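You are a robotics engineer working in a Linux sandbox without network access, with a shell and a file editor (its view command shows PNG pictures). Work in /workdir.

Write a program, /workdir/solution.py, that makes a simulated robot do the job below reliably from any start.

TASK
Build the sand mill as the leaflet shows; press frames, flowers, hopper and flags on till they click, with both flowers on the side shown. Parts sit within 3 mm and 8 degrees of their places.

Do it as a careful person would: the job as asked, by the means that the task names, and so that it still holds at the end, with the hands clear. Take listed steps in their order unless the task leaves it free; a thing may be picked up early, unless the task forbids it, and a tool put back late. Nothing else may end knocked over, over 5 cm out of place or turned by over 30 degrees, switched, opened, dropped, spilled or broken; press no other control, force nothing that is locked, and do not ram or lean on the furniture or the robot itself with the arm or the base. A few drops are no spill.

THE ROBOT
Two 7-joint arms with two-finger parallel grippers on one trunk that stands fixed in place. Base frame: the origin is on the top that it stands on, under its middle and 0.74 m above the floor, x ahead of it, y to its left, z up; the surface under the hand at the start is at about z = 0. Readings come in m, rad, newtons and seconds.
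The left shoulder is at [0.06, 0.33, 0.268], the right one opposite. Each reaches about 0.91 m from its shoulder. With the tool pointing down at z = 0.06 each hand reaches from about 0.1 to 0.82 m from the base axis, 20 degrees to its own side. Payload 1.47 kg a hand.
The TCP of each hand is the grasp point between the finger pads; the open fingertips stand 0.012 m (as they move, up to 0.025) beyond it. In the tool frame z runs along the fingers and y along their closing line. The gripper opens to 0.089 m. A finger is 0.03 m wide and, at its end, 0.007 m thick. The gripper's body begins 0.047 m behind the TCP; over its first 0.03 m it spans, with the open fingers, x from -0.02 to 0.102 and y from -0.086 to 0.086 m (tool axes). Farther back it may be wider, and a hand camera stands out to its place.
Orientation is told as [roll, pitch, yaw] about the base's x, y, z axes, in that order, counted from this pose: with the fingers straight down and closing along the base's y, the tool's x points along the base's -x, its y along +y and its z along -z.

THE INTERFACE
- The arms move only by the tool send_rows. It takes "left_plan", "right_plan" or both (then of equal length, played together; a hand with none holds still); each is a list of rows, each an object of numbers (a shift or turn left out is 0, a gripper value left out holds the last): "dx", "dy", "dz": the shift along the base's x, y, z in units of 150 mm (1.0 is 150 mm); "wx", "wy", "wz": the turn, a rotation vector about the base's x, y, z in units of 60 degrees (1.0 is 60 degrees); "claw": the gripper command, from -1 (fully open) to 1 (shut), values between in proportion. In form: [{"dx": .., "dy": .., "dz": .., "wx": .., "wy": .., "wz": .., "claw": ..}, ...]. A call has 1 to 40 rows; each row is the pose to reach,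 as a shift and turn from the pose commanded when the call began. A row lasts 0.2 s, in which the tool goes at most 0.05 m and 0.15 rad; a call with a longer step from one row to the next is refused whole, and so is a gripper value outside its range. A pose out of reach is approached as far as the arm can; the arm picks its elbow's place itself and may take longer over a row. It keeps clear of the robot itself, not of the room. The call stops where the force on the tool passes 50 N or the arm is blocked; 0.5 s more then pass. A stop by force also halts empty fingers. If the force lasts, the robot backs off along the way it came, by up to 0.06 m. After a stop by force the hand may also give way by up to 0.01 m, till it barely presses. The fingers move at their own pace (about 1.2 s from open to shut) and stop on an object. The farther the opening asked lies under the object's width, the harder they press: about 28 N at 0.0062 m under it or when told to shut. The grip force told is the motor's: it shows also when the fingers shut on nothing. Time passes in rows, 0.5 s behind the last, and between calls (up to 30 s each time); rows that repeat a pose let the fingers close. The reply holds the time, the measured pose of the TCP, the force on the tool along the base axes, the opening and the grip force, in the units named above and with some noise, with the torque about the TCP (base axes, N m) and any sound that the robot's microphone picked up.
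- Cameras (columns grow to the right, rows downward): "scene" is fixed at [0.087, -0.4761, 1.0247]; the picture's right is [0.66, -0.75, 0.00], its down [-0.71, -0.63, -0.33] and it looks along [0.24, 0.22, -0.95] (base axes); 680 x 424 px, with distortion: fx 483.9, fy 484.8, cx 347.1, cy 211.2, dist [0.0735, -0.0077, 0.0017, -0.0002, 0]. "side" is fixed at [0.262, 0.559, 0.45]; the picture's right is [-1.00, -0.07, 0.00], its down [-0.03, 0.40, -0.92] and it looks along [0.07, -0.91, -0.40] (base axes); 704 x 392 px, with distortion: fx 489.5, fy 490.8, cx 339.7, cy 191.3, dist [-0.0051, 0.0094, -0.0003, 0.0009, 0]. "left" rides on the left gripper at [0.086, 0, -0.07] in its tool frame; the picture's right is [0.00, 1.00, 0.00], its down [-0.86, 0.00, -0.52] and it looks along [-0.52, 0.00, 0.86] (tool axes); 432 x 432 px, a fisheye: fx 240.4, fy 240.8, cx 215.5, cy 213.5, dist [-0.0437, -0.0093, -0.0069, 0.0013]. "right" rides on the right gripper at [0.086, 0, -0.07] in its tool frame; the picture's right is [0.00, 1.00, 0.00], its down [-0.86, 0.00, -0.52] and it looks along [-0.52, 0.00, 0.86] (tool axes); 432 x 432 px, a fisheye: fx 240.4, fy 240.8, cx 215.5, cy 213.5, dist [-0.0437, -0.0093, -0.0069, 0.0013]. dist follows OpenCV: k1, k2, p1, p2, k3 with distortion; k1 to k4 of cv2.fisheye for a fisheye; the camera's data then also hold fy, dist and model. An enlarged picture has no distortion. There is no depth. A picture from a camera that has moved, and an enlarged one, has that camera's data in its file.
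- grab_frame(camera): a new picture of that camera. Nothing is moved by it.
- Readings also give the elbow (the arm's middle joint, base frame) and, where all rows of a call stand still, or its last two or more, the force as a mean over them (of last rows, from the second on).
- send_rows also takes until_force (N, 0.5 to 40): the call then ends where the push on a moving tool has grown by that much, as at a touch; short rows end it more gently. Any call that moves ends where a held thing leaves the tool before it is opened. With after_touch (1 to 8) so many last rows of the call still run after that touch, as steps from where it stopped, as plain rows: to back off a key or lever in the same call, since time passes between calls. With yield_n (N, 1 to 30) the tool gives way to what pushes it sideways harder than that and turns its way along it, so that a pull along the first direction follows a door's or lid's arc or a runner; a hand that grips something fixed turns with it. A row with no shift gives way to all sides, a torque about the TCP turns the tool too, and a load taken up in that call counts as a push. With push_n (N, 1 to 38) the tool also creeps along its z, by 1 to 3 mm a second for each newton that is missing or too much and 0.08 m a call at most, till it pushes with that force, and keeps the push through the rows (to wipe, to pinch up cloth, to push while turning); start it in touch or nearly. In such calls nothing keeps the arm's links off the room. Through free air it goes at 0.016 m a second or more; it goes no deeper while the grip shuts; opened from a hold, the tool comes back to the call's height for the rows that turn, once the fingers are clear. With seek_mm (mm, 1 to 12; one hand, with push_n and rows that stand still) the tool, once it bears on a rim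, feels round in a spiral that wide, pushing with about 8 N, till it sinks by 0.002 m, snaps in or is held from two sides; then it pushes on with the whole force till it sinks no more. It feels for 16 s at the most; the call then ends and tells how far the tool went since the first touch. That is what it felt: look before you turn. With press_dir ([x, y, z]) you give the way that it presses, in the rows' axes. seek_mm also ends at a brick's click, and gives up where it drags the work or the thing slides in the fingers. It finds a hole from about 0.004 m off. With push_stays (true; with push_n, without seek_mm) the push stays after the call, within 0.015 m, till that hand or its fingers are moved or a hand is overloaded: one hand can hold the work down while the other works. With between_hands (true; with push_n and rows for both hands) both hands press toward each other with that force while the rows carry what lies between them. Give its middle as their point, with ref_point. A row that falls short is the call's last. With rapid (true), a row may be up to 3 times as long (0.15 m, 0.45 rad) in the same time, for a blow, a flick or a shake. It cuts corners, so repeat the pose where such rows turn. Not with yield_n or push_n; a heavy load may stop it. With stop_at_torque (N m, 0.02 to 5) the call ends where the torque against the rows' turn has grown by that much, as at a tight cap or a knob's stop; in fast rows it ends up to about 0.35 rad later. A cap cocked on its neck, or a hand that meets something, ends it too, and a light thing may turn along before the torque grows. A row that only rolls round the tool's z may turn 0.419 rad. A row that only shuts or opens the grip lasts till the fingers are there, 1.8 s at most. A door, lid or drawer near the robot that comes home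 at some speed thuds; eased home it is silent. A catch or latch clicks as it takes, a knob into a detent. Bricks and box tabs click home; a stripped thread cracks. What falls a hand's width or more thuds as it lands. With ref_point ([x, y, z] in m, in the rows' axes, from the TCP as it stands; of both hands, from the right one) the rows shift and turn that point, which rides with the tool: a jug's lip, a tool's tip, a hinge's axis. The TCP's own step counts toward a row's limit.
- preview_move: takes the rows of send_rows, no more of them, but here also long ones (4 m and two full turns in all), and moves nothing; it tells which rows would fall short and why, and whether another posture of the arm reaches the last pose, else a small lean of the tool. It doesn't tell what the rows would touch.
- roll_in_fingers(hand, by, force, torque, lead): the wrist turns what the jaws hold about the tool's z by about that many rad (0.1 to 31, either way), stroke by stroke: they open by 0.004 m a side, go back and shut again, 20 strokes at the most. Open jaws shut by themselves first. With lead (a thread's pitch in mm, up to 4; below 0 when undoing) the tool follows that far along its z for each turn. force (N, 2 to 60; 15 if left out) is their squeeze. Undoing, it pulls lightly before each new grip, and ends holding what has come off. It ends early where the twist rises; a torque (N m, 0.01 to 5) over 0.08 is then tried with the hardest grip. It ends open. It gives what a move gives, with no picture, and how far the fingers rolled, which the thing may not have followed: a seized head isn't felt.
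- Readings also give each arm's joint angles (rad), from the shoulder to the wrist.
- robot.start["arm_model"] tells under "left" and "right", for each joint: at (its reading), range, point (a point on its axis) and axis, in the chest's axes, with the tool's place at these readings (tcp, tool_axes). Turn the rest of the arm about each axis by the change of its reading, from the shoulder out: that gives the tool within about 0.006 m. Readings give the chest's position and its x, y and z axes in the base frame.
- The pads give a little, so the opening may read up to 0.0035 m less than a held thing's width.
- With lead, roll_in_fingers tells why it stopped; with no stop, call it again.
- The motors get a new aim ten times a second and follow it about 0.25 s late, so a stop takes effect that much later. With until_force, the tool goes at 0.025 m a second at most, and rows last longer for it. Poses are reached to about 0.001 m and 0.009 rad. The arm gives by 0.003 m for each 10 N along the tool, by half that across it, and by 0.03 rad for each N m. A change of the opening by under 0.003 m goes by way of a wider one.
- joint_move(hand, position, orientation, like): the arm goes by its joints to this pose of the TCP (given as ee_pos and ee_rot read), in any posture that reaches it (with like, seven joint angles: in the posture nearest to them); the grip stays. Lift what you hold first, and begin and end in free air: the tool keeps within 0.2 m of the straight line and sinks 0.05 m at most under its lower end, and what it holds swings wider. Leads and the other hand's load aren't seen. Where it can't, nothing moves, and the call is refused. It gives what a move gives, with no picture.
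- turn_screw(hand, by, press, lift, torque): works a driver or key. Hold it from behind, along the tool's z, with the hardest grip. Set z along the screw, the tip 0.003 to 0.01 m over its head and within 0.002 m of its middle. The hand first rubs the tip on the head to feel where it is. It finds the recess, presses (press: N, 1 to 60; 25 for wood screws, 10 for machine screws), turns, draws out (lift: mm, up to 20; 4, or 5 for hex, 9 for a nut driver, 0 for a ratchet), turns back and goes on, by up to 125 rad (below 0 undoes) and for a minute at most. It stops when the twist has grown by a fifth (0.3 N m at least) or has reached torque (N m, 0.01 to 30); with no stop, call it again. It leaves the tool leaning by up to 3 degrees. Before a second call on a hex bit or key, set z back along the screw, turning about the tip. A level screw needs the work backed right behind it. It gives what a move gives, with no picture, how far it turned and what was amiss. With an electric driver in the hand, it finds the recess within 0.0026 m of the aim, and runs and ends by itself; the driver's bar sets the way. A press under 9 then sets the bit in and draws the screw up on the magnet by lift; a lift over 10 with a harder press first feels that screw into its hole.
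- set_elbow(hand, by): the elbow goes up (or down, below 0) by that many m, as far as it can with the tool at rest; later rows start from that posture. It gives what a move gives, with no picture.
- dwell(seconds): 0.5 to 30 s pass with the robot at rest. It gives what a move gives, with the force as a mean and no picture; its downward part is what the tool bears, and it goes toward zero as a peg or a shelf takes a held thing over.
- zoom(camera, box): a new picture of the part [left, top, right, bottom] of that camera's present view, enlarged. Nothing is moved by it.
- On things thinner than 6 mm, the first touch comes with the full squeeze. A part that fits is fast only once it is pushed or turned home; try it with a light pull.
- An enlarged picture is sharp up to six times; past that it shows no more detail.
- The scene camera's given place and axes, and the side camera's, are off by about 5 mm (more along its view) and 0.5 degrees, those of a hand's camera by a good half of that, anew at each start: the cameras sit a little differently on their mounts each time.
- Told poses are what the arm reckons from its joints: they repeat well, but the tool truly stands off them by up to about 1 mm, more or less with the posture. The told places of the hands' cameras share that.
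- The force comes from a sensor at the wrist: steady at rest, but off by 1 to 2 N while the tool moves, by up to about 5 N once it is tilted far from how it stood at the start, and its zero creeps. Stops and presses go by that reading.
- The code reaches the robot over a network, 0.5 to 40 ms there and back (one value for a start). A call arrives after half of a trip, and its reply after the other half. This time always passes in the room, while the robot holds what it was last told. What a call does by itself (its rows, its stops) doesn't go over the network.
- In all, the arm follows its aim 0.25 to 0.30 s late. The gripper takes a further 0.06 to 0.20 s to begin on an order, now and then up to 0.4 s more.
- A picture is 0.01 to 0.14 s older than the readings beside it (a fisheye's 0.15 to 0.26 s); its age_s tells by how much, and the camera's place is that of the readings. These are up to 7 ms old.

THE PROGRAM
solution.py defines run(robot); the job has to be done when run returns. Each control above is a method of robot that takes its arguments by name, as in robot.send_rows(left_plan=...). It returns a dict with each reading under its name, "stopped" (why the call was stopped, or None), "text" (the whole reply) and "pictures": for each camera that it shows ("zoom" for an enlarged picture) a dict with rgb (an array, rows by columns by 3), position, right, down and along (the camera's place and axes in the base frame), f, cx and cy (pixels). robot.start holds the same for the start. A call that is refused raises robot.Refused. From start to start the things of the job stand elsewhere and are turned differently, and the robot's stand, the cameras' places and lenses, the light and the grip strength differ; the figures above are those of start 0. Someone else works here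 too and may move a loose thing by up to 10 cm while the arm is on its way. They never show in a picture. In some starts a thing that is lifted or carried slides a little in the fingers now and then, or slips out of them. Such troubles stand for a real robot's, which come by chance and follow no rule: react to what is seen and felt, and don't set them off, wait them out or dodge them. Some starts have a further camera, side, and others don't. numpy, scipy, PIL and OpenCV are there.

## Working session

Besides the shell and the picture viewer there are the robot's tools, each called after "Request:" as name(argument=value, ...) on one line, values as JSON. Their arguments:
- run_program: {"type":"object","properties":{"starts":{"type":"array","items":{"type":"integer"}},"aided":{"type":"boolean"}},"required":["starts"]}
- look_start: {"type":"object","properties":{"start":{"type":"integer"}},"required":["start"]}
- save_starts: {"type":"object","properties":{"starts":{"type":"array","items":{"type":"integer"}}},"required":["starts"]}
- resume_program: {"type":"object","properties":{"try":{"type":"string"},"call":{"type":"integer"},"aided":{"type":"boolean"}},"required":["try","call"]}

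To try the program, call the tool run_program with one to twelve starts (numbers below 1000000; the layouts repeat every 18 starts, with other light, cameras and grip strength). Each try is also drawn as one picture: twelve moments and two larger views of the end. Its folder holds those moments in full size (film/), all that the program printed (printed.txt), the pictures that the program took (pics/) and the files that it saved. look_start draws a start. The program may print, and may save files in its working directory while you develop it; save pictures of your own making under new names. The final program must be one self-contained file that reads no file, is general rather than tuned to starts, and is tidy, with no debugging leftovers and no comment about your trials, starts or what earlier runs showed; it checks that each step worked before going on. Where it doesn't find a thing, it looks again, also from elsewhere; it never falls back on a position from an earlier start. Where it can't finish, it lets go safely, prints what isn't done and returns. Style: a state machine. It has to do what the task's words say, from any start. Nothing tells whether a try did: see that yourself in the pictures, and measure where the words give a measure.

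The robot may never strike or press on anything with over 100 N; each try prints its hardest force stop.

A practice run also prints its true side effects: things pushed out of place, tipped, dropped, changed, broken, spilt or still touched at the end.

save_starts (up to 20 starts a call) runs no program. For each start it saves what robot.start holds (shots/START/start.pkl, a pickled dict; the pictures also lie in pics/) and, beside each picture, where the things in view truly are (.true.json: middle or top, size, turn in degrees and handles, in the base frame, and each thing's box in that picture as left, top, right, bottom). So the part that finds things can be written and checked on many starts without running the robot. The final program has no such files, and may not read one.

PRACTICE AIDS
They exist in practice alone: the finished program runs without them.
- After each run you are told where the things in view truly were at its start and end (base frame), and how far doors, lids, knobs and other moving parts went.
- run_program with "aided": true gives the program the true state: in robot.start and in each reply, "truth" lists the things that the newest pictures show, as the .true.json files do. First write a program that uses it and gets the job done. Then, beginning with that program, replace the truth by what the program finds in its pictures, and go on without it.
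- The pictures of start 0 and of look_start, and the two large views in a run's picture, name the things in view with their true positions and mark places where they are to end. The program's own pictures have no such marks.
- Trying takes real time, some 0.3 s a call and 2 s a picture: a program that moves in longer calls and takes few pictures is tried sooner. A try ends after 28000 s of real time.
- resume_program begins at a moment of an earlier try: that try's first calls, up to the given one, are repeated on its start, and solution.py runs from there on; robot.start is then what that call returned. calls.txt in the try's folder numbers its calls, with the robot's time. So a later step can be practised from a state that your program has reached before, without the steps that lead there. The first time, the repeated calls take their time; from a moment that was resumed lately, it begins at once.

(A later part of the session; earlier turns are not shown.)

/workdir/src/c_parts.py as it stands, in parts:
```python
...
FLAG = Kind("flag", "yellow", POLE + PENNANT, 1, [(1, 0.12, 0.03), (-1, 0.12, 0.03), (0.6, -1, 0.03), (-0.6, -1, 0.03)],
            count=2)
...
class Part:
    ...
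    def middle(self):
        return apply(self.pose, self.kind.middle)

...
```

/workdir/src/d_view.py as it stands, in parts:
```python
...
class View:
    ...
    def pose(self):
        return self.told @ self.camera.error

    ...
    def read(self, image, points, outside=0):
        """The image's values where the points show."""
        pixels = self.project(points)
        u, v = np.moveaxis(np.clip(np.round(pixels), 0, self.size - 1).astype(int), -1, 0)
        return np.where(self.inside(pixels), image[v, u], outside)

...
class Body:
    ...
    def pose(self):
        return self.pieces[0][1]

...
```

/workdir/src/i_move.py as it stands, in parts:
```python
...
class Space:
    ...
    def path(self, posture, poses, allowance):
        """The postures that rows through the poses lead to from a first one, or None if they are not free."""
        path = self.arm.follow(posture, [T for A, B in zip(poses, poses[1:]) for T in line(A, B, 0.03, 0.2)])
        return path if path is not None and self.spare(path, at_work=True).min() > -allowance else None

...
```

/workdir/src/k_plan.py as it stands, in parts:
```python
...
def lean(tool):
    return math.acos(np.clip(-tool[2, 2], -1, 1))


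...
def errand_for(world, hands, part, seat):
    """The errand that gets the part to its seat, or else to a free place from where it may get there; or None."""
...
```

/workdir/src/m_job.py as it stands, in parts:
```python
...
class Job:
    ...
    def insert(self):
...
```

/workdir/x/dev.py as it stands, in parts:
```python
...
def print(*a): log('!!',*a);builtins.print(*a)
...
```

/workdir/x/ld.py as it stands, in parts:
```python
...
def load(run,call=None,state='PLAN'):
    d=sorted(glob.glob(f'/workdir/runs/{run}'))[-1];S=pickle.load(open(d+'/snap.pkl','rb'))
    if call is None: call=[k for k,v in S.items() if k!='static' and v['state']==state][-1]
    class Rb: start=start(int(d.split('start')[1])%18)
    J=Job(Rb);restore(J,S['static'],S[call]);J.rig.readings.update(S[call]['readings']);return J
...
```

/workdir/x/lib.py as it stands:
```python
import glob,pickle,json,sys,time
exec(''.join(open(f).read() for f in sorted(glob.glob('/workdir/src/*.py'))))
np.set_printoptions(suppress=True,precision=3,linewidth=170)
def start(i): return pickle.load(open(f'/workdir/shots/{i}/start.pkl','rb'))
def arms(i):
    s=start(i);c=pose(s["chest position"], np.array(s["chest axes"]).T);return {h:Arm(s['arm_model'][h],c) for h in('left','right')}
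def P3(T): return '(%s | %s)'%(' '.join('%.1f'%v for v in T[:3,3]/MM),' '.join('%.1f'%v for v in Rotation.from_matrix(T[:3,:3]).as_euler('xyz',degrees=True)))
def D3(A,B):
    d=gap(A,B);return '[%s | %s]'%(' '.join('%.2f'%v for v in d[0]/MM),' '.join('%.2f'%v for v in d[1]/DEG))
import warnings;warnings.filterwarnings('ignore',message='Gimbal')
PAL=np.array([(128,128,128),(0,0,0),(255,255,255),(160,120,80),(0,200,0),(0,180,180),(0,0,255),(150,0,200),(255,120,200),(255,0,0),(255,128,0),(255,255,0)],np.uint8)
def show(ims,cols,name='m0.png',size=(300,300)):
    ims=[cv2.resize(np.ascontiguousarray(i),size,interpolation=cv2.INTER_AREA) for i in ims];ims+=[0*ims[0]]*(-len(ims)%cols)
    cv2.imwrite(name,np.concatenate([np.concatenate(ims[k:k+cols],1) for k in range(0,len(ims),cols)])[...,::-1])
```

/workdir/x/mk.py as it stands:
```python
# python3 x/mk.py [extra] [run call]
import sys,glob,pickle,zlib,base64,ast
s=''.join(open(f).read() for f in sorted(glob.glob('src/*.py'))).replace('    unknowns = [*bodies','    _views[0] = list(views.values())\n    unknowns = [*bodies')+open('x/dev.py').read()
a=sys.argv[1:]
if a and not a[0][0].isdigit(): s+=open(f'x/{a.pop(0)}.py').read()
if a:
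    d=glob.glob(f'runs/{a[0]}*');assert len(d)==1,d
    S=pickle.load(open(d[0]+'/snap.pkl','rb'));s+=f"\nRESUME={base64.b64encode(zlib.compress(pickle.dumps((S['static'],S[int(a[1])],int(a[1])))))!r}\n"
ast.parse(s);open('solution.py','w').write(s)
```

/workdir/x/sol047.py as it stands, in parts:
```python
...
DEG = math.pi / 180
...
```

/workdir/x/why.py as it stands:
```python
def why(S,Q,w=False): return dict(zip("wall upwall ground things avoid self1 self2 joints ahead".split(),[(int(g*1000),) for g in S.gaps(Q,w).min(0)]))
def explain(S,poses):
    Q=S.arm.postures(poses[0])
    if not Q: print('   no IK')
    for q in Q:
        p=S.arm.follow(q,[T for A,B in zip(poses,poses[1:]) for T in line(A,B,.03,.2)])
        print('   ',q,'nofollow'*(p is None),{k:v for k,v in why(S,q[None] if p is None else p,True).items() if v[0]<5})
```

```bash
cd /workdir && cat src/j_grasp.py src/i_move.py
```

```text
# ---------------------------------------------------------------------------
# Ways to hold the parts
# ---------------------------------------------------------------------------

@dataclass(eq=False)
class Grasp:
    tool: np.ndarray   # the tool's pose in the part's frame
    width: float
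    opening: float     # of the fingers on their way in and out
    cost: float
    seats: bool        # whether the part may be put into the mill by it
    spins: bool        # whether it fits at any turn about the part's z
    nudge: np.ndarray = None   # if the fingers only turn the part: how, in the tool frame

    def closed_at(self, width):
        """Whether fingers that have stopped at that width hold the part as meant."""
        return abs(width - self.width) < 2 * MM + 0.08 * self.width

    def likeness(self, other):
        """From 1 where the fingertips of both grasps come down in the same places, toward 0."""
        a, b = (apply(g.tool, [(0, side * g.opening / 2, tip_reach(g.opening)) for side in (-1, 1)]) for g in (self, other))
        return math.exp(-min(norm(a - b), norm(a - b[::-1])) / (10 * MM))

    def twins(self, part):
        """The like grasps round the part's z. On something round that is not upright, one of them closes level."""
        if self.spins or not part.kind.folds:
            level = heading(part.pose[2]) - heading(self.tool[:, 1]) + 90 * DEG if abs(part.pose[2, 2]) < 0.95 else 0
            angles = level + np.arange(0, 360, 15) * DEG
        else:
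            angles = np.arange(0, 360, 360 // part.kind.folds) * DEG
        return [replace(self, tool=turn(EZ * angle) @ self.tool) for angle in angles]


def pinches(point, approach, across, width, depth, pitches, gape=16, cost=0.0, seats=False, spins=False):
    """Grasps that close across a point, with the pads' foremost corner so deep beyond it (all in mm).

    The tool comes along the approach, pitched either way about the closing line, with its camera on either side.
    """
    grasps = []
    for pitch in sorted({sign * pitch * DEG for pitch in pitches for sign in (1, -1)}):
        z = turn(across * pitch)[:3, :3] @ approach
        tips = (point + approach * (depth - 14 * abs(math.sin(pitch)))) * MM
        for y in (across, -across):
            tool = pose(tips - z * tip_reach(width * MM), np.c_[np.cross(y, z), y, z])
            opening = min((width + gape) * MM, WIDE_OPEN)
            grasps.append(Grasp(tool, width * MM, opening, cost + 1.5 * pitch ** 2, seats, spins))
    return grasps


def all_round(kind, *lines, spins=False):
    """Odd grasps for a part that lies awkwardly: across each line (point, direction, width and depth)
    from every side from which the gripper clears the part itself."""
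    grasps = []
    for (point, across, width, depth), angle in itertools.product(lines, range(0, 360, 15)):
        approach = turn(across * angle * DEG)[:3, :3] @ np.roll(across, 1)
        for grasp in pinches(point, approach, across, width, depth, (0,), 8, cost=2, spins=spins):
            skin = apply(inv(grasp.tool), kind.skin)
            if all(box_distance(swept_boxes(w, 0.1, 0), skin).min() > 0 for w in (grasp.width + 3.5 * MM, grasp.opening)):
                grasps.append(grasp)
    return grasps


def frame_grasps(notch):
    grasps = pinches((0, 0, notch + 12), -EZ, EY, 7.7, 0, (0, 15, 30), 18, seats=True)
    return grasps + pinches((0, 0, 8), -EY, EX, 55.5, 2.5, (0, 20))


def wheel_grasps(radius):
    grasps = pinches((0, 0, 0), -EX, EY, 2 * radius - 3, 0.6 * radius, (0,), 18, seats=True)
    return grasps + pinches((0, 0, 41), -EX, EY, 6, 8, (0, 25))


def plate_grasps():
    grasps = []
    for x in (0, 18):
        grasps += pinches((x, 0, 6), -EZ, EY, 58, 4.6, (0, 15, 30), cost=x / 20, seats=True)
        grasps += pinches((x, 0, 6), -EZ, EY, 58, 4.6, (0,), 7, cost=1.5 + x / 20, seats=True)
    return grasps + pinches((24, 0, 6), EZ, EY, 58, 4.6, (0, 20)) + pinches((28, 29, 6), -EY, EZ, 12, 12, (0, 25))


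def flower_grasps():
    from_face = pinches((0, 0, 11.5), -EZ, EY, 36.5, 9.3, (20, 30, 40), seats=True)
    camera_on_top = [grasp for grasp in from_face if grasp.tool[2, 0] < 0]
    return (camera_on_top + pinches((0, 0, 11.5), -EZ, EY, 36.5, 8, (0, 55))
            + pinches((0, 0, 0), EZ, EY, 14.8, 7, (0, 25), spins=True))


def tool_grasps(height, width):
    grasps = pinches((0, 0, height), -EZ, EY, width, 0, (0, 15, 25, 35, 45, 60), 13 - width, seats=True)
    return grasps + pinches((0, 0, 32), -EY, EX, 7.6, 2.4, (0,), spins=True)


def flag_grasps():
    """From the top the pads also take in most of the pennant, so that it cannot turn far."""
    grasps = pinches((0, 6, 51), -EZ, EX, 6.8, 0, (0, 15, 30), 12, seats=True)
    for (i, z), (j, depth), (k, gape) in itertools.product(enumerate((26, 19)), enumerate((6, 3.4, 2.4)), enumerate((14, 7))):
        grasps += pinches((0, 0, z), -EX, EY, 6.8, depth, (0, 20, 40), gape, 0.3 * i + 0.4 * j + k, spins=True)
    return grasps


def cornered_flag_grasps():
    """End to end, or askew with the pads' lower corners on either side of the pole.

    Far askew the fingers cannot hold it, but they swing it part of the way into line with them.
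    """
    grasps = [grasp for y in (-12, 12) for grasp in pinches((0, y, 31.5), -EX, EZ, 80, 2.4, (0,), cost=2.5, spins=True)]
    for z, depth, side, angle in itertools.product((20, 28), (4.5, 3), (-1, 1), (0, 8, 16, 42, 55)):
        skew, swung = (turn(EX * side * a * DEG, EZ * z * MM) for a in (angle, angle - 28))
        cost = 2.5 + 3 / depth + (angle / 20 if angle < 28 else 3 + 100 / angle)
        for grasp in pinches((0, 0, z), -EX, EY, 6.8, depth, (30, 45), 12 + 0.4 * angle, cost, spins=True):
            grasp.tool = skew @ shift(z=14 * MM * grasp.tool[2, 0] * np.sign(grasp.tool[0, 0])) @ grasp.tool
            grasps.append(grasp if angle < 28 else replace(grasp, width=10 * MM, nudge=inv(grasp.tool) @ swung @ grasp.tool))
    return grasps


GRASPS = {
    BASE: [grasp for x in (-30, 30) for grasp in pinches((x, 0, 16), -EZ, EX, 18, 10.5, (0, 15), seats=True)],
    TALL_FRAME: frame_grasps(36.6), SHORT_FRAME: frame_grasps(20), BIG_WHEEL: wheel_grasps(32), SMALL_WHEEL: wheel_grasps(24),
    FLOOR: plate_grasps(), ROOF: plate_grasps(), FLOWER: flower_grasps(), FLAG: flag_grasps(),
    SPADE: tool_grasps(70, 4), RAKE: tool_grasps(62, 6),
    HOPPER: (pinches((0, 0, 39), -EZ, EY, 58.2, 10, (0, 15, 30, 45), seats=True)
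             + pinches((0, 0, 39), -EX, EY, 58.2, 10, (0, 20)) + pinches((0, 0, 0), EZ, EY, 15.6, 8, (0, 25))),
    SIEVE: (pinches((0, 0, 28), -EZ, EY, 13, 17, (0, 15, 30), 14, seats=True)
            + pinches((0, 0, 2), EZ, EY, 50, 8, (0, 25, 50)))}
ODD_GRASPS = {
    BASE: all_round(BASE, ((30, 0, 16), EX, 18, 8), ((-30, 0, 16), EX, 18, 8), ((0, 45, 6), EZ, 12, 0), ((0, -45, 6), EZ, 12, 0)),
    **{kind: all_round(kind, ((0, 0, 10), EY, 7.7, 0), ((20, 0, top - 14), EY, 7.7, 0), ((0, 0, 8), EX, 55.5, 2.5),
                       ((0, 0, top - 8), EX, 55.5, 2.5)) for kind, top in ((TALL_FRAME, 80), (SHORT_FRAME, 62))},
    **{kind: all_round(kind, ((0, 0, 0), EY, 2 * r - 3, 12), ((r - 18, 0, 0), EZ, 38, 0), ((0, 0, 41), EY, 6, 8))
       for kind, r in ((BIG_WHEEL, 32), (SMALL_WHEEL, 24.8))},
    **{kind: all_round(kind, ((0, 0, 6), EY, 58, 4.6), ((36, 0, 6), EY, 58, 4.6), ((36, 15, 6), EZ, 12, 0),
                       ((36, -15, 6), EZ, 12, 0)) for kind in (FLOOR, ROOF)},
    **{kind: all_round(kind, ((0, 0, 68), EY, 5, 0)) + all_round(kind, ((0, 0, 32), EX, 7.6, 2.4), spins=True)
       for kind in (SPADE, RAKE)},
    FLOWER: all_round(FLOWER, ((0, 0, 11.5), EY, 36.5, 2.5), ((0, 0, 7.5), EZ, 15, 4)),
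    HOPPER: all_round(HOPPER, ((0, 0, 39), EY, 58.2, 6), ((25.5, 0, 41), EX, 7, 4), ((0, 0, 4), EY, 15.6, 4)),
    SIEVE: all_round(SIEVE, ((0, 0, 20), EY, 13, 4), ((0, 0, 2), EY, 50, 8), ((17, 0, 1.75), EZ, 3.5, 6)),
    FLAG: cornered_flag_grasps()}
# From the side on a teal frame that stands in the finished tower.
WAIST_GRASPS = [grasp for gape, cost in ((12, 0), (5, 1)) for depth in (7, 4)
                for grasp in pinches((0, 0, 23), -EY, EX, 50.5, depth, (15, 25, 35, 45), gape, cost + 2 / depth)]


# ---------------------------------------------------------------------------
# Free ways for the arms
# ---------------------------------------------------------------------------

JOINT_LEVERS = np.array([0.5, 0.55, 0.45, 0.45, 0.25, 0.28, 0.1])   # about how far each joint swings things


class Space:
    """The room that one arm has, as things stand now."""

    def __init__(self, world, hand, avoid=np.zeros((0, 4))):
        self.world, self.hand, self.arm = world, hand, hand.arm
        points = world.points()
        self.things = cKDTree(np.r_[points[spread(points, 7 * MM)], [-EZ]])
        trunk = TRUNK_BALLS - (0, 0, 0, (18 if world.tight else 8) * MM)
        column = hand.other.arm.balls(hand.other.posture)[self.arm.links == 0].clip((-1, -1, -1, 66 * MM))
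        self.berth = world.berth - 7 * MM * (world.tight == 2)
        self.avoid = np.r_[trunk, column, avoid] + (0, 0, 0, 24 * MM + self.berth)
        self.tool = hand.tool_balls(hand.width)

    def gaps(self, postures, at_work=False):
        """For each posture, the least gaps beyond the margins, kind by kind. At work the gripper may be near things.

        The wrist stays in front of the shoulder. Nearly over it, the robot may swing the elbow farther than it is asked to.
        """
        links = np.r_[self.arm.links, np.full(len(self.tool), 7)]
        balls = np.concatenate([self.arm.balls(postures), balls_at(self.arm.tool_at(postures), self.tool)], 1)
        outer = (links >= 3) & (links < (7 if at_work else 8))
        centres, radii = balls[:, outer, :3], balls[:, outer, 3] + (12 if at_work else 21) * MM
        upper, ahead = balls[:, links == 2], self.arm.wrist_ahead(balls)[:, None]
        sway = np.interp(ahead, (0.04, 0.1), (0.14, 0)) * (links[outer] < 5)
        own = (22 if self.world.tight else 32 if at_work else 25) * MM + self.berth
        gaps = [self.world.wall_gaps(centres) - radii - sway,
                self.world.wall_gaps(upper[..., :3]) - upper[..., 3] - 8 * MM,
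                centres[..., 2] - radii - self.world.ground,
                np.minimum(self.things.query(centres, distance_upper_bound=0.1)[0] - radii, 1),
                ball_gaps(balls[:, links >= 1], self.avoid).min(2),
                ball_gaps(balls[:, links >= 5], balls[:, links <= 2]).min(2) - own,
                ball_gaps(balls[:, links == 7], balls[:, (links == 3) | (links == 4)]).min(2) - 20 * MM,
                (self.arm.leeway(postures) - 0.1) * 0.1 - self.berth,
                ahead - 10 * MM]
        return np.stack([kind.min(1) for kind in gaps], 1)

    def spare(self, postures, at_work=False):
        return self.gaps(postures, at_work).min(1)

    def strains(self, goals):
        """For each of many poses, the strain of the easiest free posture."""
        postures, strains = self.arm.choices(goals)
        reached = np.isfinite(strains)
        strains[reached] += np.where(self.spare(postures[reached]) > 0, 0, np.inf)
        return strains.min(1)

    def passable(self, a, b, allowances):
        """Whether the straight way between two postures is free. At its ends it may be as tight as allowed."""
        length = norm((b - a) * JOINT_LEVERS)
        along = np.linspace(0, length, 2 + int(length / 0.015))
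        least = np.clip(1.3 - np.c_[along, length - along] / 0.08, 0, 1) @ allowances
        least = np.maximum(least, allowances.min(0))
        postures = np.linspace(a, b, len(along))
        return all((self.gaps(postures[part]) >= least[part]).all() for part in (slice(None, None, 5), slice(None)))

    def route(self, goal):
        """Postures to pass on a free way to the goal posture, or None."""
        ends = np.array([self.hand.posture, goal])
        allowances = np.minimum(self.gaps(ends) - 3 * MM, 0)
        if self.passable(*ends, allowances):
            return [goal]
        nodes = np.r_[ends, self.byways(ends)]
        allowances = np.pad(allowances, ((0, len(nodes) - 2), (0, 0)))
        lengths = np.linalg.norm((nodes[:, None] - nodes) * JOINT_LEVERS, axis=2) + 0.12
        lengths[0, 1] = lengths[1, 0] = 0
        free = set()
        for _ in range(1200):
            before = dijkstra(lengths, indices=0, return_predecessors=True)[1]
            way = [1]
            while way[0] > 0:
                way.insert(0, before[way[0]])
            if way[0] < 0:
                break
            for i, j in zip(way, way[1:]):
                if (i, j) not in free and not self.passable(nodes[i], nodes[j], allowances[[i, j]]):
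                    lengths[i, j] = lengths[j, i] = 0
                    for k in {i, j} - {0, 1}:
                        lengths[k] *= 1.1
                    break
                free.add((i, j))
            else:
                return list(nodes[way[1:]])
        return None

    def byways(self, ends):
        """Free postures above, behind and between two postures."""
        tools = self.arm.tool_at(ends)
        raised = [(moved(T @ shift(z=-back), EZ * rise), q) for T, q in zip(tools, ends)
                  for back in (0, 0.05, 0.12) for rise in (0.02, 0.07, 0.14, 0.24)]
        postures, good = self.arm.solve(*map(np.array, zip(*raised)))
        spreads = np.linspace(0.02, 0.4, 500)[:, None] / np.maximum(JOINT_LEVERS, 0.3)
        scattered = ends[0] + RANDOM.random((500, 1)) * (ends[1] - ends[0]) + RANDOM.normal(size=(500, 7)) * spreads
        scattered = np.clip(scattered, self.arm.limits[:, 0] + 0.15, self.arm.limits[:, 1] - 0.15)
        postures = np.r_[postures[good], scattered]
        places = self.arm.tool_at(postures)[:, :3, 3]
        postures = postures[(self.spare(postures) > 5 * MM) & (places[:, 0] > self.world.low[0]) & (places[:, 2] < 0.6)]
        return np.r_[postures[:60], RANDOM.permutation(postures[60:])[:60]]

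    def path(self, posture, poses, allowance):
        """The postures that rows through the poses lead to from a first one, or None if they are not free."""
        path = self.arm.follow(posture, [T for A, B in zip(poses, poses[1:]) for T in line(A, B, 0.03, 0.2)])
        return path if path is not None and self.spare(path, at_work=True).min() > -allowance else None

    def work(self, poses, allowance=0.0):
        """The easiest postures in which rows lead through the poses, or None."""
        if ball_gaps(balls_at(np.array(poses), self.tool), self.avoid).min() < -allowance:
            return None
        postures = self.arm.postures(poses[0])
        paths = (self.path(posture, poses, allowance) for posture in postures[self.spare(postures, at_work=True) > -allowance])
        return next((path for path in paths if path is not None), None)


def hop(hand, start, end, goal, splits=4):
    """Go straight from one posture to another: by the joints, in halves if need be, or at last by rows.

    With the wrist near the first joint's axis, the robot keeps to the posture that is asked for only over a short way.
    """
    places = hand.arm.tool_at(np.linspace(start, end, 9))[:, :3, 3]
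    bulge = np.linalg.norm(places - np.linspace(places[0], places[-1], 9), axis=1).max()
    short = not splits or norm((end - start) * JOINT_LEVERS) < 0.08
    plain = hand.arm.wrist_ahead(hand.arm.balls(end)) > 0.11 or np.abs(end - start)[:6].max() < 0.45
    if short or plain and bulge < 0.12 and places[[0, -1], 2].min() - places[:, 2].min() < 0.03:
        with contextlib.suppress(Refusal):
            return hand.jump(end, goal)
    if short:
        hand.exit = hand.aim
        hand.glide(goal, 25 * MM)
        hand.exit = None
        return None
    middle = (start + end) / 2
    hop(hand, start, middle, hand.arm.tool_at(middle), splits - 1)
    return hop(hand, middle, end, goal, splits - 1)


def travel(world, hand, posture, goal):
    """Take a hand round everything to the goal pose in about that posture. Tells whether there was a way."""
    for _ in range(3):
        route = Space(world, hand, hand.other.balls()).route(posture)
        if not route:
            break
        for node in route:
            hop(hand, hand.posture, node, goal if node is route[-1] else hand.arm.tool_at(node))
            if node is route[-1]:
                return True
            if norm((hand.posture - node) * JOINT_LEVERS) > 0.12:
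                break
    return False


def visit(world, hand, goals, avoid=np.zeros((0, 4))):
    """Take a hand to the first of the goals that it can get to in free air. Tells whether there was one."""
    space = Space(world, hand, np.r_[hand.other.balls(), avoid])
    for goal in goals:
        postures = hand.arm.postures(goal)
        if any(travel(world, hand, posture, goal) for posture in postures[space.spare(postures) > 3 * MM][:2]):
            return True
    return False


def perches(world, hand):
    """Poses high up on a hand's own side, from which it overlooks the mill if it can."""
    target = world.site[:3, 3] + 0.08 * EZ
    poses = [hand.looking(target, azimuth, elevation, distance) for distance in (0.38, 0.48, 0.58)
             for elevation in (40, 55) for azimuth in (-80, -55, -105, -30)]
    return poses + [moved(TOOL_DOWN, hand.arm.shoulder + (x, y, z))
                    for z in (0.15, 0.3) for y in (0, 0.15) for x in (0.3, 0.4, 0.2)]


def make_way(world, hand, balls):
    """Take a hand out of the room that the balls need. Tells whether it is out."""
    if ball_gaps(hand.balls()[np.sum(hand.arm.links == 0):], balls).min() > 28 * MM + world.berth:
        return True
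    return hand.exit is None and visit(world, hand, perches(world, hand), balls)


def reach(world, hand, poses):
    """Take a hand to the first of the poses so that rows lead through the others. Returns the postures on that way."""
    space = Space(world, hand)
    path = next((path for allowance in (0, 4 * MM) if (path := space.work(poses, allowance)) is not None), None)
    if path is None:
        raise Trouble(f"no room to work for the {hand.name} hand")
    if not make_way(world, hand.other, hand.balls(path)):
        visit(world, hand, perches(world, hand))
        if not make_way(world, hand.other, hand.balls(path)):
            raise Trouble(f"the {hand.other.name} arm cannot make way")
    if not travel(world, hand, path[0], poses[0]):
        make_way(world, hand.other, hand.balls(np.r_[np.linspace(hand.posture, path[0], 6), path]))
        if not travel(world, hand, path[0], poses[0]):
            raise Trouble(f"no free way for the {hand.name} arm")
    path = space.path(hand.posture, poses, allowance=8 * MM)
    if path is None:
        raise Trouble(f"the {hand.name} arm arrived in a posture that leaves it no room")
    return path
```

```bash
cd /workdir && python3 x/mk.py k6
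```

```text
(no output)
```

Request:
run_program(starts=[110,118,122], aided=true)

```text
start 110: the program ran to its end; ended at 185 s after 115 calls; force stops 0; side effects: none; picture: runs/050_start110/film.png
truly, at the start (base frame, m): green mill base middle [0.257, 0.012, 0.014], turned 3.0 degrees; white mill floor middle [0.108, -0.07, 0.008], turned -113.0 degrees; purple mill roof middle [0.308, -0.175, 0.008], turned -117.0 degrees; yellow mill wheel middle [0.215, 0.161, 0.031], turned 160.0 degrees; orange mill wheel middle [0.195, 0.294, 0.023], turned 180.0 degrees; red toy spade middle [0.34, -0.312, 0.053], turned -90.0 degrees; blue toy rake middle [0.34, -0.378, 0.048], turned -90.0 degrees; white sieve middle [0.401, -0.039, 0.014], turned -159.0 degrees; tall blue frame middle [0.345, 0.29, 0.055], turned -90.0 degrees; short teal frame middle [0.345, 0.24, 0.046], turned -90.0 degrees; tall blue frame middle [0.345, 0.19, 0.055], turned -90.0 degrees; short teal frame middle [0.345, 0.14, 0.046], turned -90.0 degrees; pink flower middle [0.22, -0.312, 0.03], turned -90.0 degrees; yellow flag middle [0.157, -0.413, 0.004], turned -8.0 degrees; pink flower middle [0.29, -0.362, 0.03], turned -78.0 degrees; yellow flag middle [0.487, -0.331, 0.004], turned 18.0 degrees
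truly, at the end (base frame, m): green mill base middle [0.257, 0.012, 0.014], turned 3.0 degrees; white mill floor middle [0.108, -0.07, 0.008], turned -113.0 degrees; purple mill roof middle [0.308, -0.175, 0.008], turned -117.0 degrees; yellow mill wheel middle [0.215, 0.161, 0.031], turned 160.0 degrees; orange mill wheel middle [0.195, 0.294, 0.023], turned 180.0 degrees; red toy spade middle [0.34, -0.312, 0.053], turned -90.0 degrees; blue toy rake middle [0.34, -0.378, 0.048], turned -90.0 degrees; white sieve middle [0.401, -0.039, 0.014], turned -159.0 degrees; tall blue frame middle [0.345, 0.29, 0.055], turned -90.0 degrees; short teal frame middle [0.345, 0.24, 0.046], turned -90.0 degrees; tall blue frame middle [0.345, 0.19, 0.055], turned -90.0 degrees; short teal frame middle [0.345, 0.14, 0.046], turned -90.0 degrees; pink flower middle [0.261, -0.129, 0.008], turned 180.0 degrees; yellow flag middle [0.16, -0.409, 0.004], turned -26.0 degrees; pink flower middle [0.29, -0.362, 0.03], turned -78.0 degrees; yellow flag middle [0.487, -0.331, 0.004], turned 18.0 degrees
EXC File "solution.py", line 2944, in g
    return f(self)
  File "solution.py", line 2615, in plan
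    self.errand = next_errand(self.world, self.hands)
                  ~~~~~~~~~~~^^^^^^^^^^^^^^^^^^^^^^^^
  File "solution.py", line 2966, in next_errand
    raise RuntimeError('end')
RuntimeError: end

start 118: the program ran to its end; ended at 247 s after 161 calls; force stops 0; side effects: none; picture: runs/050_start118/film.png
truly, at the start (base frame, m): green mill base middle [0.168, 0.019, 0.014], turned -3.0 degrees; white mill floor middle [0.095, -0.129, 0.008], turned 95.0 degrees; purple mill roof middle [0.316, -0.105, 0.008], turned 117.0 degrees; yellow mill wheel middle [0.197, 0.138, 0.031], turned 179.0 degrees; orange mill wheel middle [0.175, 0.32, 0.023], turned 175.0 degrees; red toy spade middle [0.29, -0.312, 0.053], turned -90.0 degrees; blue toy rake middle [0.29, -0.378, 0.048], turned -90.0 degrees; white sieve middle [0.306, 0.006, 0.014], turned -138.0 degrees; tall blue frame middle [0.295, 0.29, 0.055], turned -90.0 degrees; short teal frame middle [0.295, 0.24, 0.046], turned -90.0 degrees; tall blue frame middle [0.295, 0.19, 0.055], turned -90.0 degrees; short teal frame middle [0.295, 0.14, 0.046], turned -90.0 degrees; pink flower middle [0.195, -0.319, 0.03], turned -92.0 degrees; yellow flag middle [0.355, -0.452, 0.004], turned -85.0 degrees; pink flower middle [0.17, -0.378, 0.03], turned -90.0 degrees; yellow flag middle [0.09, -0.201, 0.013], turned -135.0 degrees
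truly, at the end (base frame, m): green mill base middle [0.168, 0.019, 0.014], turned -3.0 degrees; white mill floor middle [0.095, -0.129, 0.008], turned 95.0 degrees; purple mill roof middle [0.316, -0.105, 0.008], turned 117.0 degrees; yellow mill wheel middle [0.197, 0.138, 0.031], turned 179.0 degrees; orange mill wheel middle [0.175, 0.32, 0.023], turned 175.0 degrees; red toy spade middle [0.29, -0.312, 0.053], turned -90.0 degrees; blue toy rake middle [0.29, -0.378, 0.048], turned -90.0 degrees; white sieve middle [0.306, 0.006, 0.014], turned -138.0 degrees; tall blue frame middle [0.295, 0.29, 0.055], turned -90.0 degrees; short teal frame middle [0.295, 0.24, 0.046], turned -90.0 degrees; tall blue frame middle [0.295, 0.19, 0.055], turned -90.0 degrees; short teal frame middle [0.295, 0.14, 0.046], turned -90.0 degrees; pink flower middle [0.199, -0.13, 0.008], turned 178.0 degrees; yellow flag middle [0.482, -0.293, 0.004], turned 104.0 degrees; pink flower middle [0.201, -0.211, 0.008], turned -135.0 degrees; yellow flag middle [0.403, -0.312, 0.004], turned -154.0 degrees
EXC File "solution.py", line 2944, in g
    return f(self)
  File "solution.py", line 2615, in plan
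    self.errand = next_errand(self.world, self.hands)
                  ~~~~~~~~~~~^^^^^^^^^^^^^^^^^^^^^^^^
  File "solution.py", line 2966, in next_errand
    raise RuntimeError('end')
RuntimeError: end

start 122: the program ran to its end; ended at 168 s after 106 calls; force stops 0; side effects: none; picture: runs/050_start122/film.png
truly, at the start (base frame, m): green mill base middle [0.225, -0.044, 0.014], turned -56.0 degrees; white mill floor middle [-0.002, -0.116, 0.008], turned 21.0 degrees; purple mill roof middle [0.487, -0.303, 0.008], turned 70.0 degrees; yellow mill wheel middle [0.155, 0.144, 0.031], turned -152.0 degrees; orange mill wheel middle [0.244, 0.307, 0.023], turned 171.0 degrees; red toy spade middle [0.34, -0.312, 0.053], turned -90.0 degrees; blue toy rake middle [0.34, -0.378, 0.048], turned -90.0 degrees; white sieve middle [0.42, 0.03, 0.014], turned 63.0 degrees; tall blue frame middle [0.345, 0.29, 0.055], turned -90.0 degrees; short teal frame middle [0.345, 0.24, 0.046], turned -90.0 degrees; tall blue frame middle [0.345, 0.19, 0.055], turned -90.0 degrees; short teal frame middle [0.345, 0.14, 0.046], turned -90.0 degrees; pink flower middle [0.27, -0.317, 0.03], turned -81.0 degrees; yellow flag middle [0.515, -0.321, 0.01], turned -105.0 degrees; pink flower middle [0.22, -0.378, 0.03], turned -90.0 degrees; yellow flag middle [0.415, -0.208, 0.017], turned -157.0 degrees
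truly, at the end (base frame, m): green mill base middle [0.225, -0.044, 0.014], turned -56.0 degrees; white mill floor middle [-0.002, -0.116, 0.008], turned 21.0 degrees; purple mill roof middle [0.487, -0.303, 0.008], turned 70.0 degrees; yellow mill wheel middle [0.155, 0.144, 0.031], turned -152.0 degrees; orange mill wheel middle [0.244, 0.307, 0.023], turned 171.0 degrees; red toy spade middle [0.34, -0.312, 0.053], turned -90.0 degrees; blue toy rake middle [0.34, -0.378, 0.048], turned -90.0 degrees; white sieve middle [0.42, 0.03, 0.014], turned 63.0 degrees; tall blue frame middle [0.345, 0.29, 0.055], turned -90.0 degrees; short teal frame middle [0.345, 0.24, 0.046], turned -90.0 degrees; tall blue frame middle [0.345, 0.19, 0.055], turned -90.0 degrees; short teal frame middle [0.345, 0.14, 0.046], turned -90.0 degrees; pink flower middle [0.27, -0.317, 0.03], turned -81.0 degrees; yellow flag middle [0.515, -0.321, 0.01], turned -105.0 degrees; pink flower middle [0.299, -0.211, 0.008], turned 180.0 degrees; yellow flag middle [0.415, -0.208, 0.017], turned -157.0 degrees
EXC File "solution.py", line 2944, in g
    return f(self)
  File "solution.py", line 2615, in plan
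    self.errand = next_errand(self.world, self.hands)
                  ~~~~~~~~~~~^^^^^^^^^^^^^^^^^^^^^^^^
  File "solution.py", line 2966, in next_errand
    raise RuntimeError('end')
RuntimeError: end
```

```bash
cd /workdir && for s in 110 118 122; do echo "#### $s"; grep -E '^(==|!!|tight|no errand)' runs/050_start$s/out.txt | cut -c1-200; done
```

```text
#### 110
== 0 SURVEY clicks 0
== 62 PLAN clicks 0
tight 0
== 62 PICK_UP clicks 0 hopper left seat None  (173.4 -236.5 -0.1 | -0.0 -0.0 8.1) lean 0 cost 0.4
== 73 PUT_DOWN clicks 0
== 81 PLAN clicks 0
tight 0
== 81 PICK_UP clicks 0 flower left seat None  (219.9 -312.5 21.9 | -0.0 0.0 29.8) lean 0 cost 0.2
== 91 PUT_DOWN clicks 0
== 99 PLAN clicks 0
tight 1
== 99 PICK_UP clicks 0 flag right seat None  (171.5 -442.0 5.8 | -127.4 87.3 -25.8) lean 45 cost 12.8
== 106 NUDGE clicks 0
== 115 PLAN clicks 0
#### 118
== 0 SURVEY clicks 0
== 66 PLAN clicks 0
tight 0
== 66 PICK_UP clicks 0 flower left seat None  (194.1 -319.9 22.0 | 0.0 0.0 28.0) lean 20 cost 0.6
== 79 PUT_DOWN clicks 0
== 87 PLAN clicks 0
tight 2
== 87 PICK_UP clicks 0 flower left seat None  (168.8 -379.4 22.0 | 0.0 0.0 29.7) lean 30 cost 3.5
== 98 PUT_DOWN clicks 0
== 107 PLAN clicks 0
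tight 1
== 107 PICK_UP clicks 0 flag left seat None  (107.9 -227.8 5.6 | 91.8 -35.9 -135.3) lean 45 cost 4.8
== 122 PUT_DOWN clicks 0
== 138 PLAN clicks 0
tight 1
== 138 PICK_UP clicks 0 flag right seat None  (329.3 -476.1 5.7 | -144.4 87.9 -120.4) lean 46 cost 7.0
== 151 PUT_DOWN clicks 0
== 161 PLAN clicks 0
#### 122
== 0 SURVEY clicks 0
== 65 PLAN clicks 0
tight 1
== 65 PICK_UP clicks 0 hopper left seat None  (238.0 -467.0 -0.2 | 0.1 0.0 -6.0) lean 29 cost 1.4
== 77 PUT_DOWN clicks 0
== 86 PLAN clicks 0
tight 0
== 86 PICK_UP clicks 0 flower left seat None  (219.9 -377.9 22.0 | -0.0 0.0 29.9) lean 20 cost 1.9
== 97 PUT_DOWN clicks 0
== 106 PLAN clicks 0
```

View /workdir/runs/050_start110/film.png

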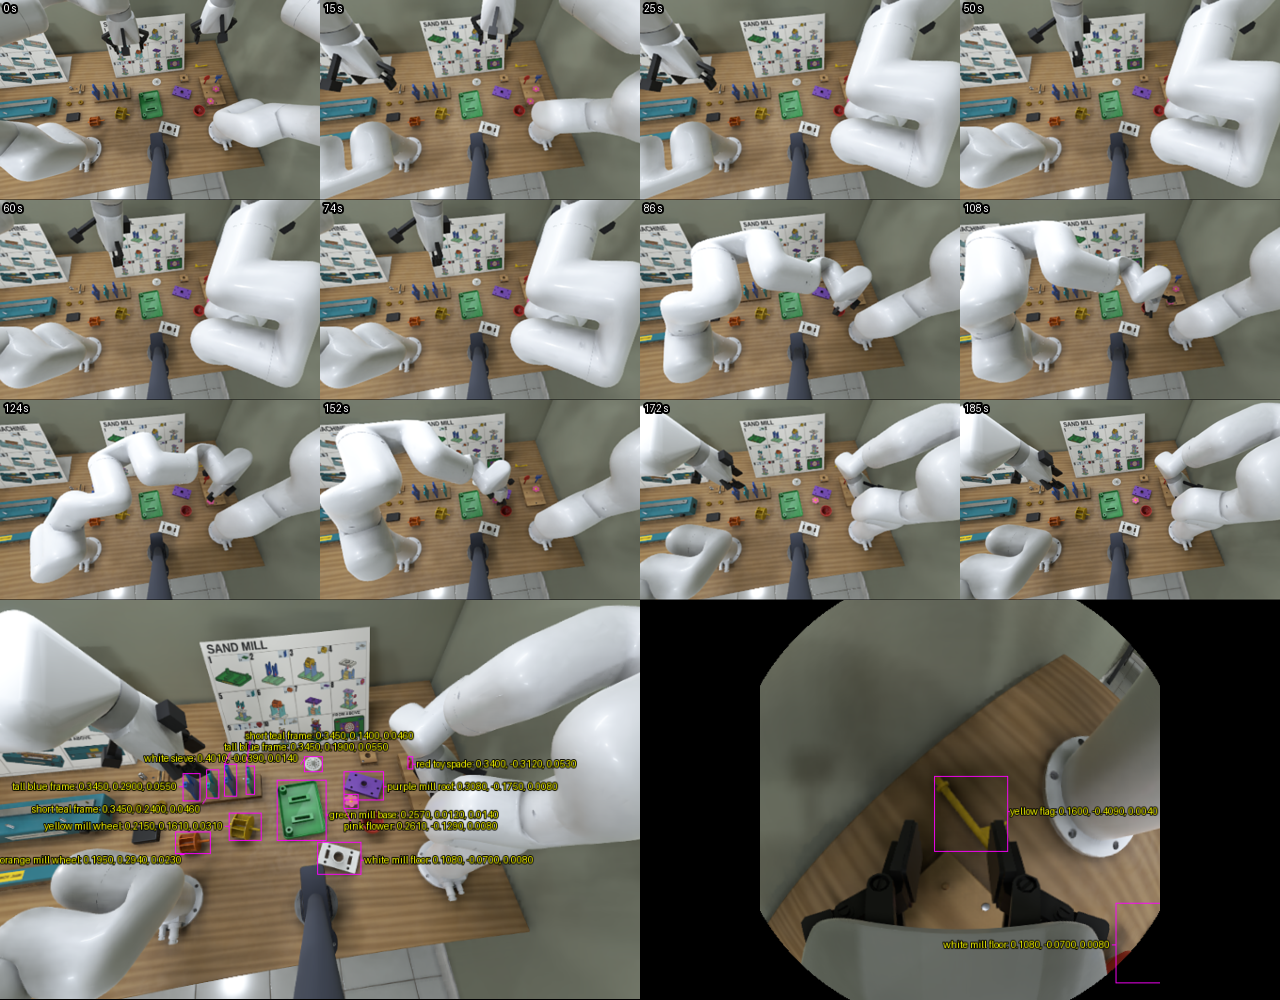

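```bash
cd /workdir && cat x/ld.py x/t8.py && cat > x/t11.py <<'E'
import sys,time
sys.path.insert(0,'x')
exec(open('x/ld.py').read())
job=load(sys.argv[1],int(sys.argv[2]))
w,hs=job.world,job.hands
for p in w.loose:
    if p.kind is FLAG and p.middle[0]<.25:
        for w.tight in (0,1,2):
            t=time.time()
            e=errand_for(w,hs,p,None)
            print(w.tight, e and (e.hand.name,round(e.cost,1),e.grasp.nudge is not None,e.grasp.width, round(lean(p.pose@e.grasp.tool)/DEG)), round(time.time()-t,1))
E
OMP_NUM_THREADS=1 timeout 200 python3 x/t11.py 050_start110 115
```

```text
# load(run, call) -> Job restored from a snapshot
exec(open('/workdir/x/lib.py').read());exec(open('/workdir/x/why.py').read())
_d=open('/workdir/x/dev.py').read();exec(_d[_d.index('_KINDS={'):_d.index('HOOK=[')])
def load(run,call=None,state='PLAN'):
    d=sorted(glob.glob(f'/workdir/runs/{run}'))[-1];S=pickle.load(open(d+'/snap.pkl','rb'))
    if call is None: call=[k for k,v in S.items() if k!='static' and v['state']==state][-1]
    class Rb: start=start(int(d.split('start')[1])%18)
    J=Job(Rb);restore(J,S['static'],S[call]);J.rig.readings.update(S[call]['readings']);return J
def whypick(J,part,n=6):
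    P=Planner(J.world,J.hands,part);lift=P.lift();print(part.kind.name,P3(part.pose),'lift',lift[2]);k=0
    for g in GRASPS[part.kind]:
        for t in g.twins(part):
            T=part.pose@t.tool
            if lean(T)<65*DEG and k<n:
                f=P.fits(T,t,lift);print(' ',P3(T@TOOL_DOWN),'seats',g.seats,'fits',f)
                if f:
                    k+=1
                    for h in J.hands: print('  ',h.name);explain(P.spaces[h],[backed(T),T,moved(T,lift)])
    return P
def bestpick(J,part,n=4):
    P=Planner(J.world,J.hands,part);lift=P.lift();out=[];nf=0
    for g in GRASPS[part.kind]:
        for t in g.twins(part):
            T=part.pose@t.tool
            if lean(T)<65*DEG and P.fits(T,t,lift):
                nf+=1
                if nf<400:
                  for h in J.hands:
                    S=P.spaces[h];S.tool=h.tool_balls(t.opening);poses=[backed(T),T,moved(T,lift)]
                    for q in S.arm.postures(poses[0]):
                        if S.spare(q[None],True)[0]>-.03:
                            p=S.arm.follow(q,[X for A,B in zip(poses,poses[1:]) for X in line(A,B,.03,.2)])
                            if p is not None: out.append((S.spare(p,True).min(),h.name,P3(T@TOOL_DOWN),p[0].round(2).tolist(),{k:v for k,v in why(S,p,True).items() if v[0]<3}))
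    print(part.kind.name,P3(part.pose),'fitting',nf)
    for hn in('left','right'):
        for o in sorted([o for o in out if o[1]==hn],key=lambda o:-o[0])[:n]: print('  ',*o[1:])
def replay(run,call):
    "Job at a snapshot with a fake robot that returns the stored pictures"
    J=load(run,call);d=sorted(glob.glob(f'/workdir/runs/{run}'))[-1]
    calls=[int(l.split()[0]) for l in open(d+'/calls.txt') if 'zoom' in l or 'grab' in l]
    pics=sorted((f for f in glob.glob(d+'/pics/*.png')),key=lambda f:int(f.split('/')[-1].split('_')[0]))
    it=iter([p for c,p in zip(calls[::-1],pics[::-1]) if c>call][::-1])
    def pic(**k):
        f=next(it);p=json.load(open(f[:-3]+'json'));p['rgb']=cv2.imread(f)[...,::-1].copy();return dict(text='',pictures={'zoom':p})
    class R:
        Refused=KeyError;zoom=grab_frame=staticmethod(pic);dwell=staticmethod(lambda **k:dict(text=''))
    J.rig.robot=R;return J
def states(run,name): return [k for k,v in pickle.load(open(glob.glob(f'/workdir/runs/{run}')[-1]+'/snap.pkl','rb')).items() if k!='static' and v['state']==name]
def meas(run,n):
    B,V,O=pickle.load(open(glob.glob(f'/workdir/runs/{run}')[-1]+f'/m{n:03d}.pkl','rb'));kk=lambda L:[(_KINDS[k],T) for k,T in L];views=[]
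    for d in V:
        v=View.__new__(View);vars(v).update(d);v.camera=Camera();vars(v.camera).update(d['camera']);v.smooth=cv2.GaussianBlur(np.sqrt(v.rgb.astype(np.float32)*255),(0,0),.8);views.append(v)
    return [Body(kk(p),s,f) for p,s,f in B],views,kk(O)
exec(open('x/ld.py').read())
def best(J,part,G,n=5,most=65,cap=250):
    J.world.tight=2;P=Planner(J.world,J.hands,part);lift=P.lift();out=[];F=[t for g in G for t in g.twins(part) if lean(part.pose@t.tool)<most*DEG and P.fits(part.pose@t.tool,t,lift)]
    print(part.kind.name,P3(part.pose),'fitting',len(F),'lift',lift,'wall',J.world.low,J.world.high)
    for t in F[::max(1,len(F)//cap)]:
        T=part.pose@t.tool
        for h in J.hands:
            S=P.spaces[h];S.tool=h.tool_balls(t.opening);poses=[backed(T),T,moved(T,lift)]
            for q in S.arm.postures(poses[1]):
                g=S.spare(q[None],True)[0]
                if g>-.03:
                    ps=[S.arm.follow(q,line(T,B,.03,.2)) for B in poses[::2]]
                    out.append((g,h.name,P3(T@TOOL_DOWN),'w%.0f'%(t.width*1000),q.round(2).tolist(),[p is not None and {k:v[0] for k,v in why(S,p,True).items() if v[0]<3} for p in [q[None]]+ps]))
    for hn in('left','right'):
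        for o in sorted([o for o in out if o[1]==hn],key=lambda o:-o[0])[:n]: print('  ',*o[1:])
if __name__=='__main__':
  run,call,name=sys.argv[1:4];J=load(run,[c for c in states(run,'PLAN') if c<=int(call)][-1]);k=_KINDS[name]
  for p in J.world.loose:
    if p.kind is k: best(J,p,GRASPS[k]+ODD_GRASPS[k])
0 None 0.9
1 ('left', np.float64(10.2), True, 0.01, 31) 4.9
2 ('left', np.float64(3.1), False, 0.0068, 26) 2.6
```

```bash
cd /workdir && python3 x/mk.py && cp solution.py x/sol051.py && rm -rf x/src051 && cp -r src x/src051
```

```text
(no output)
```

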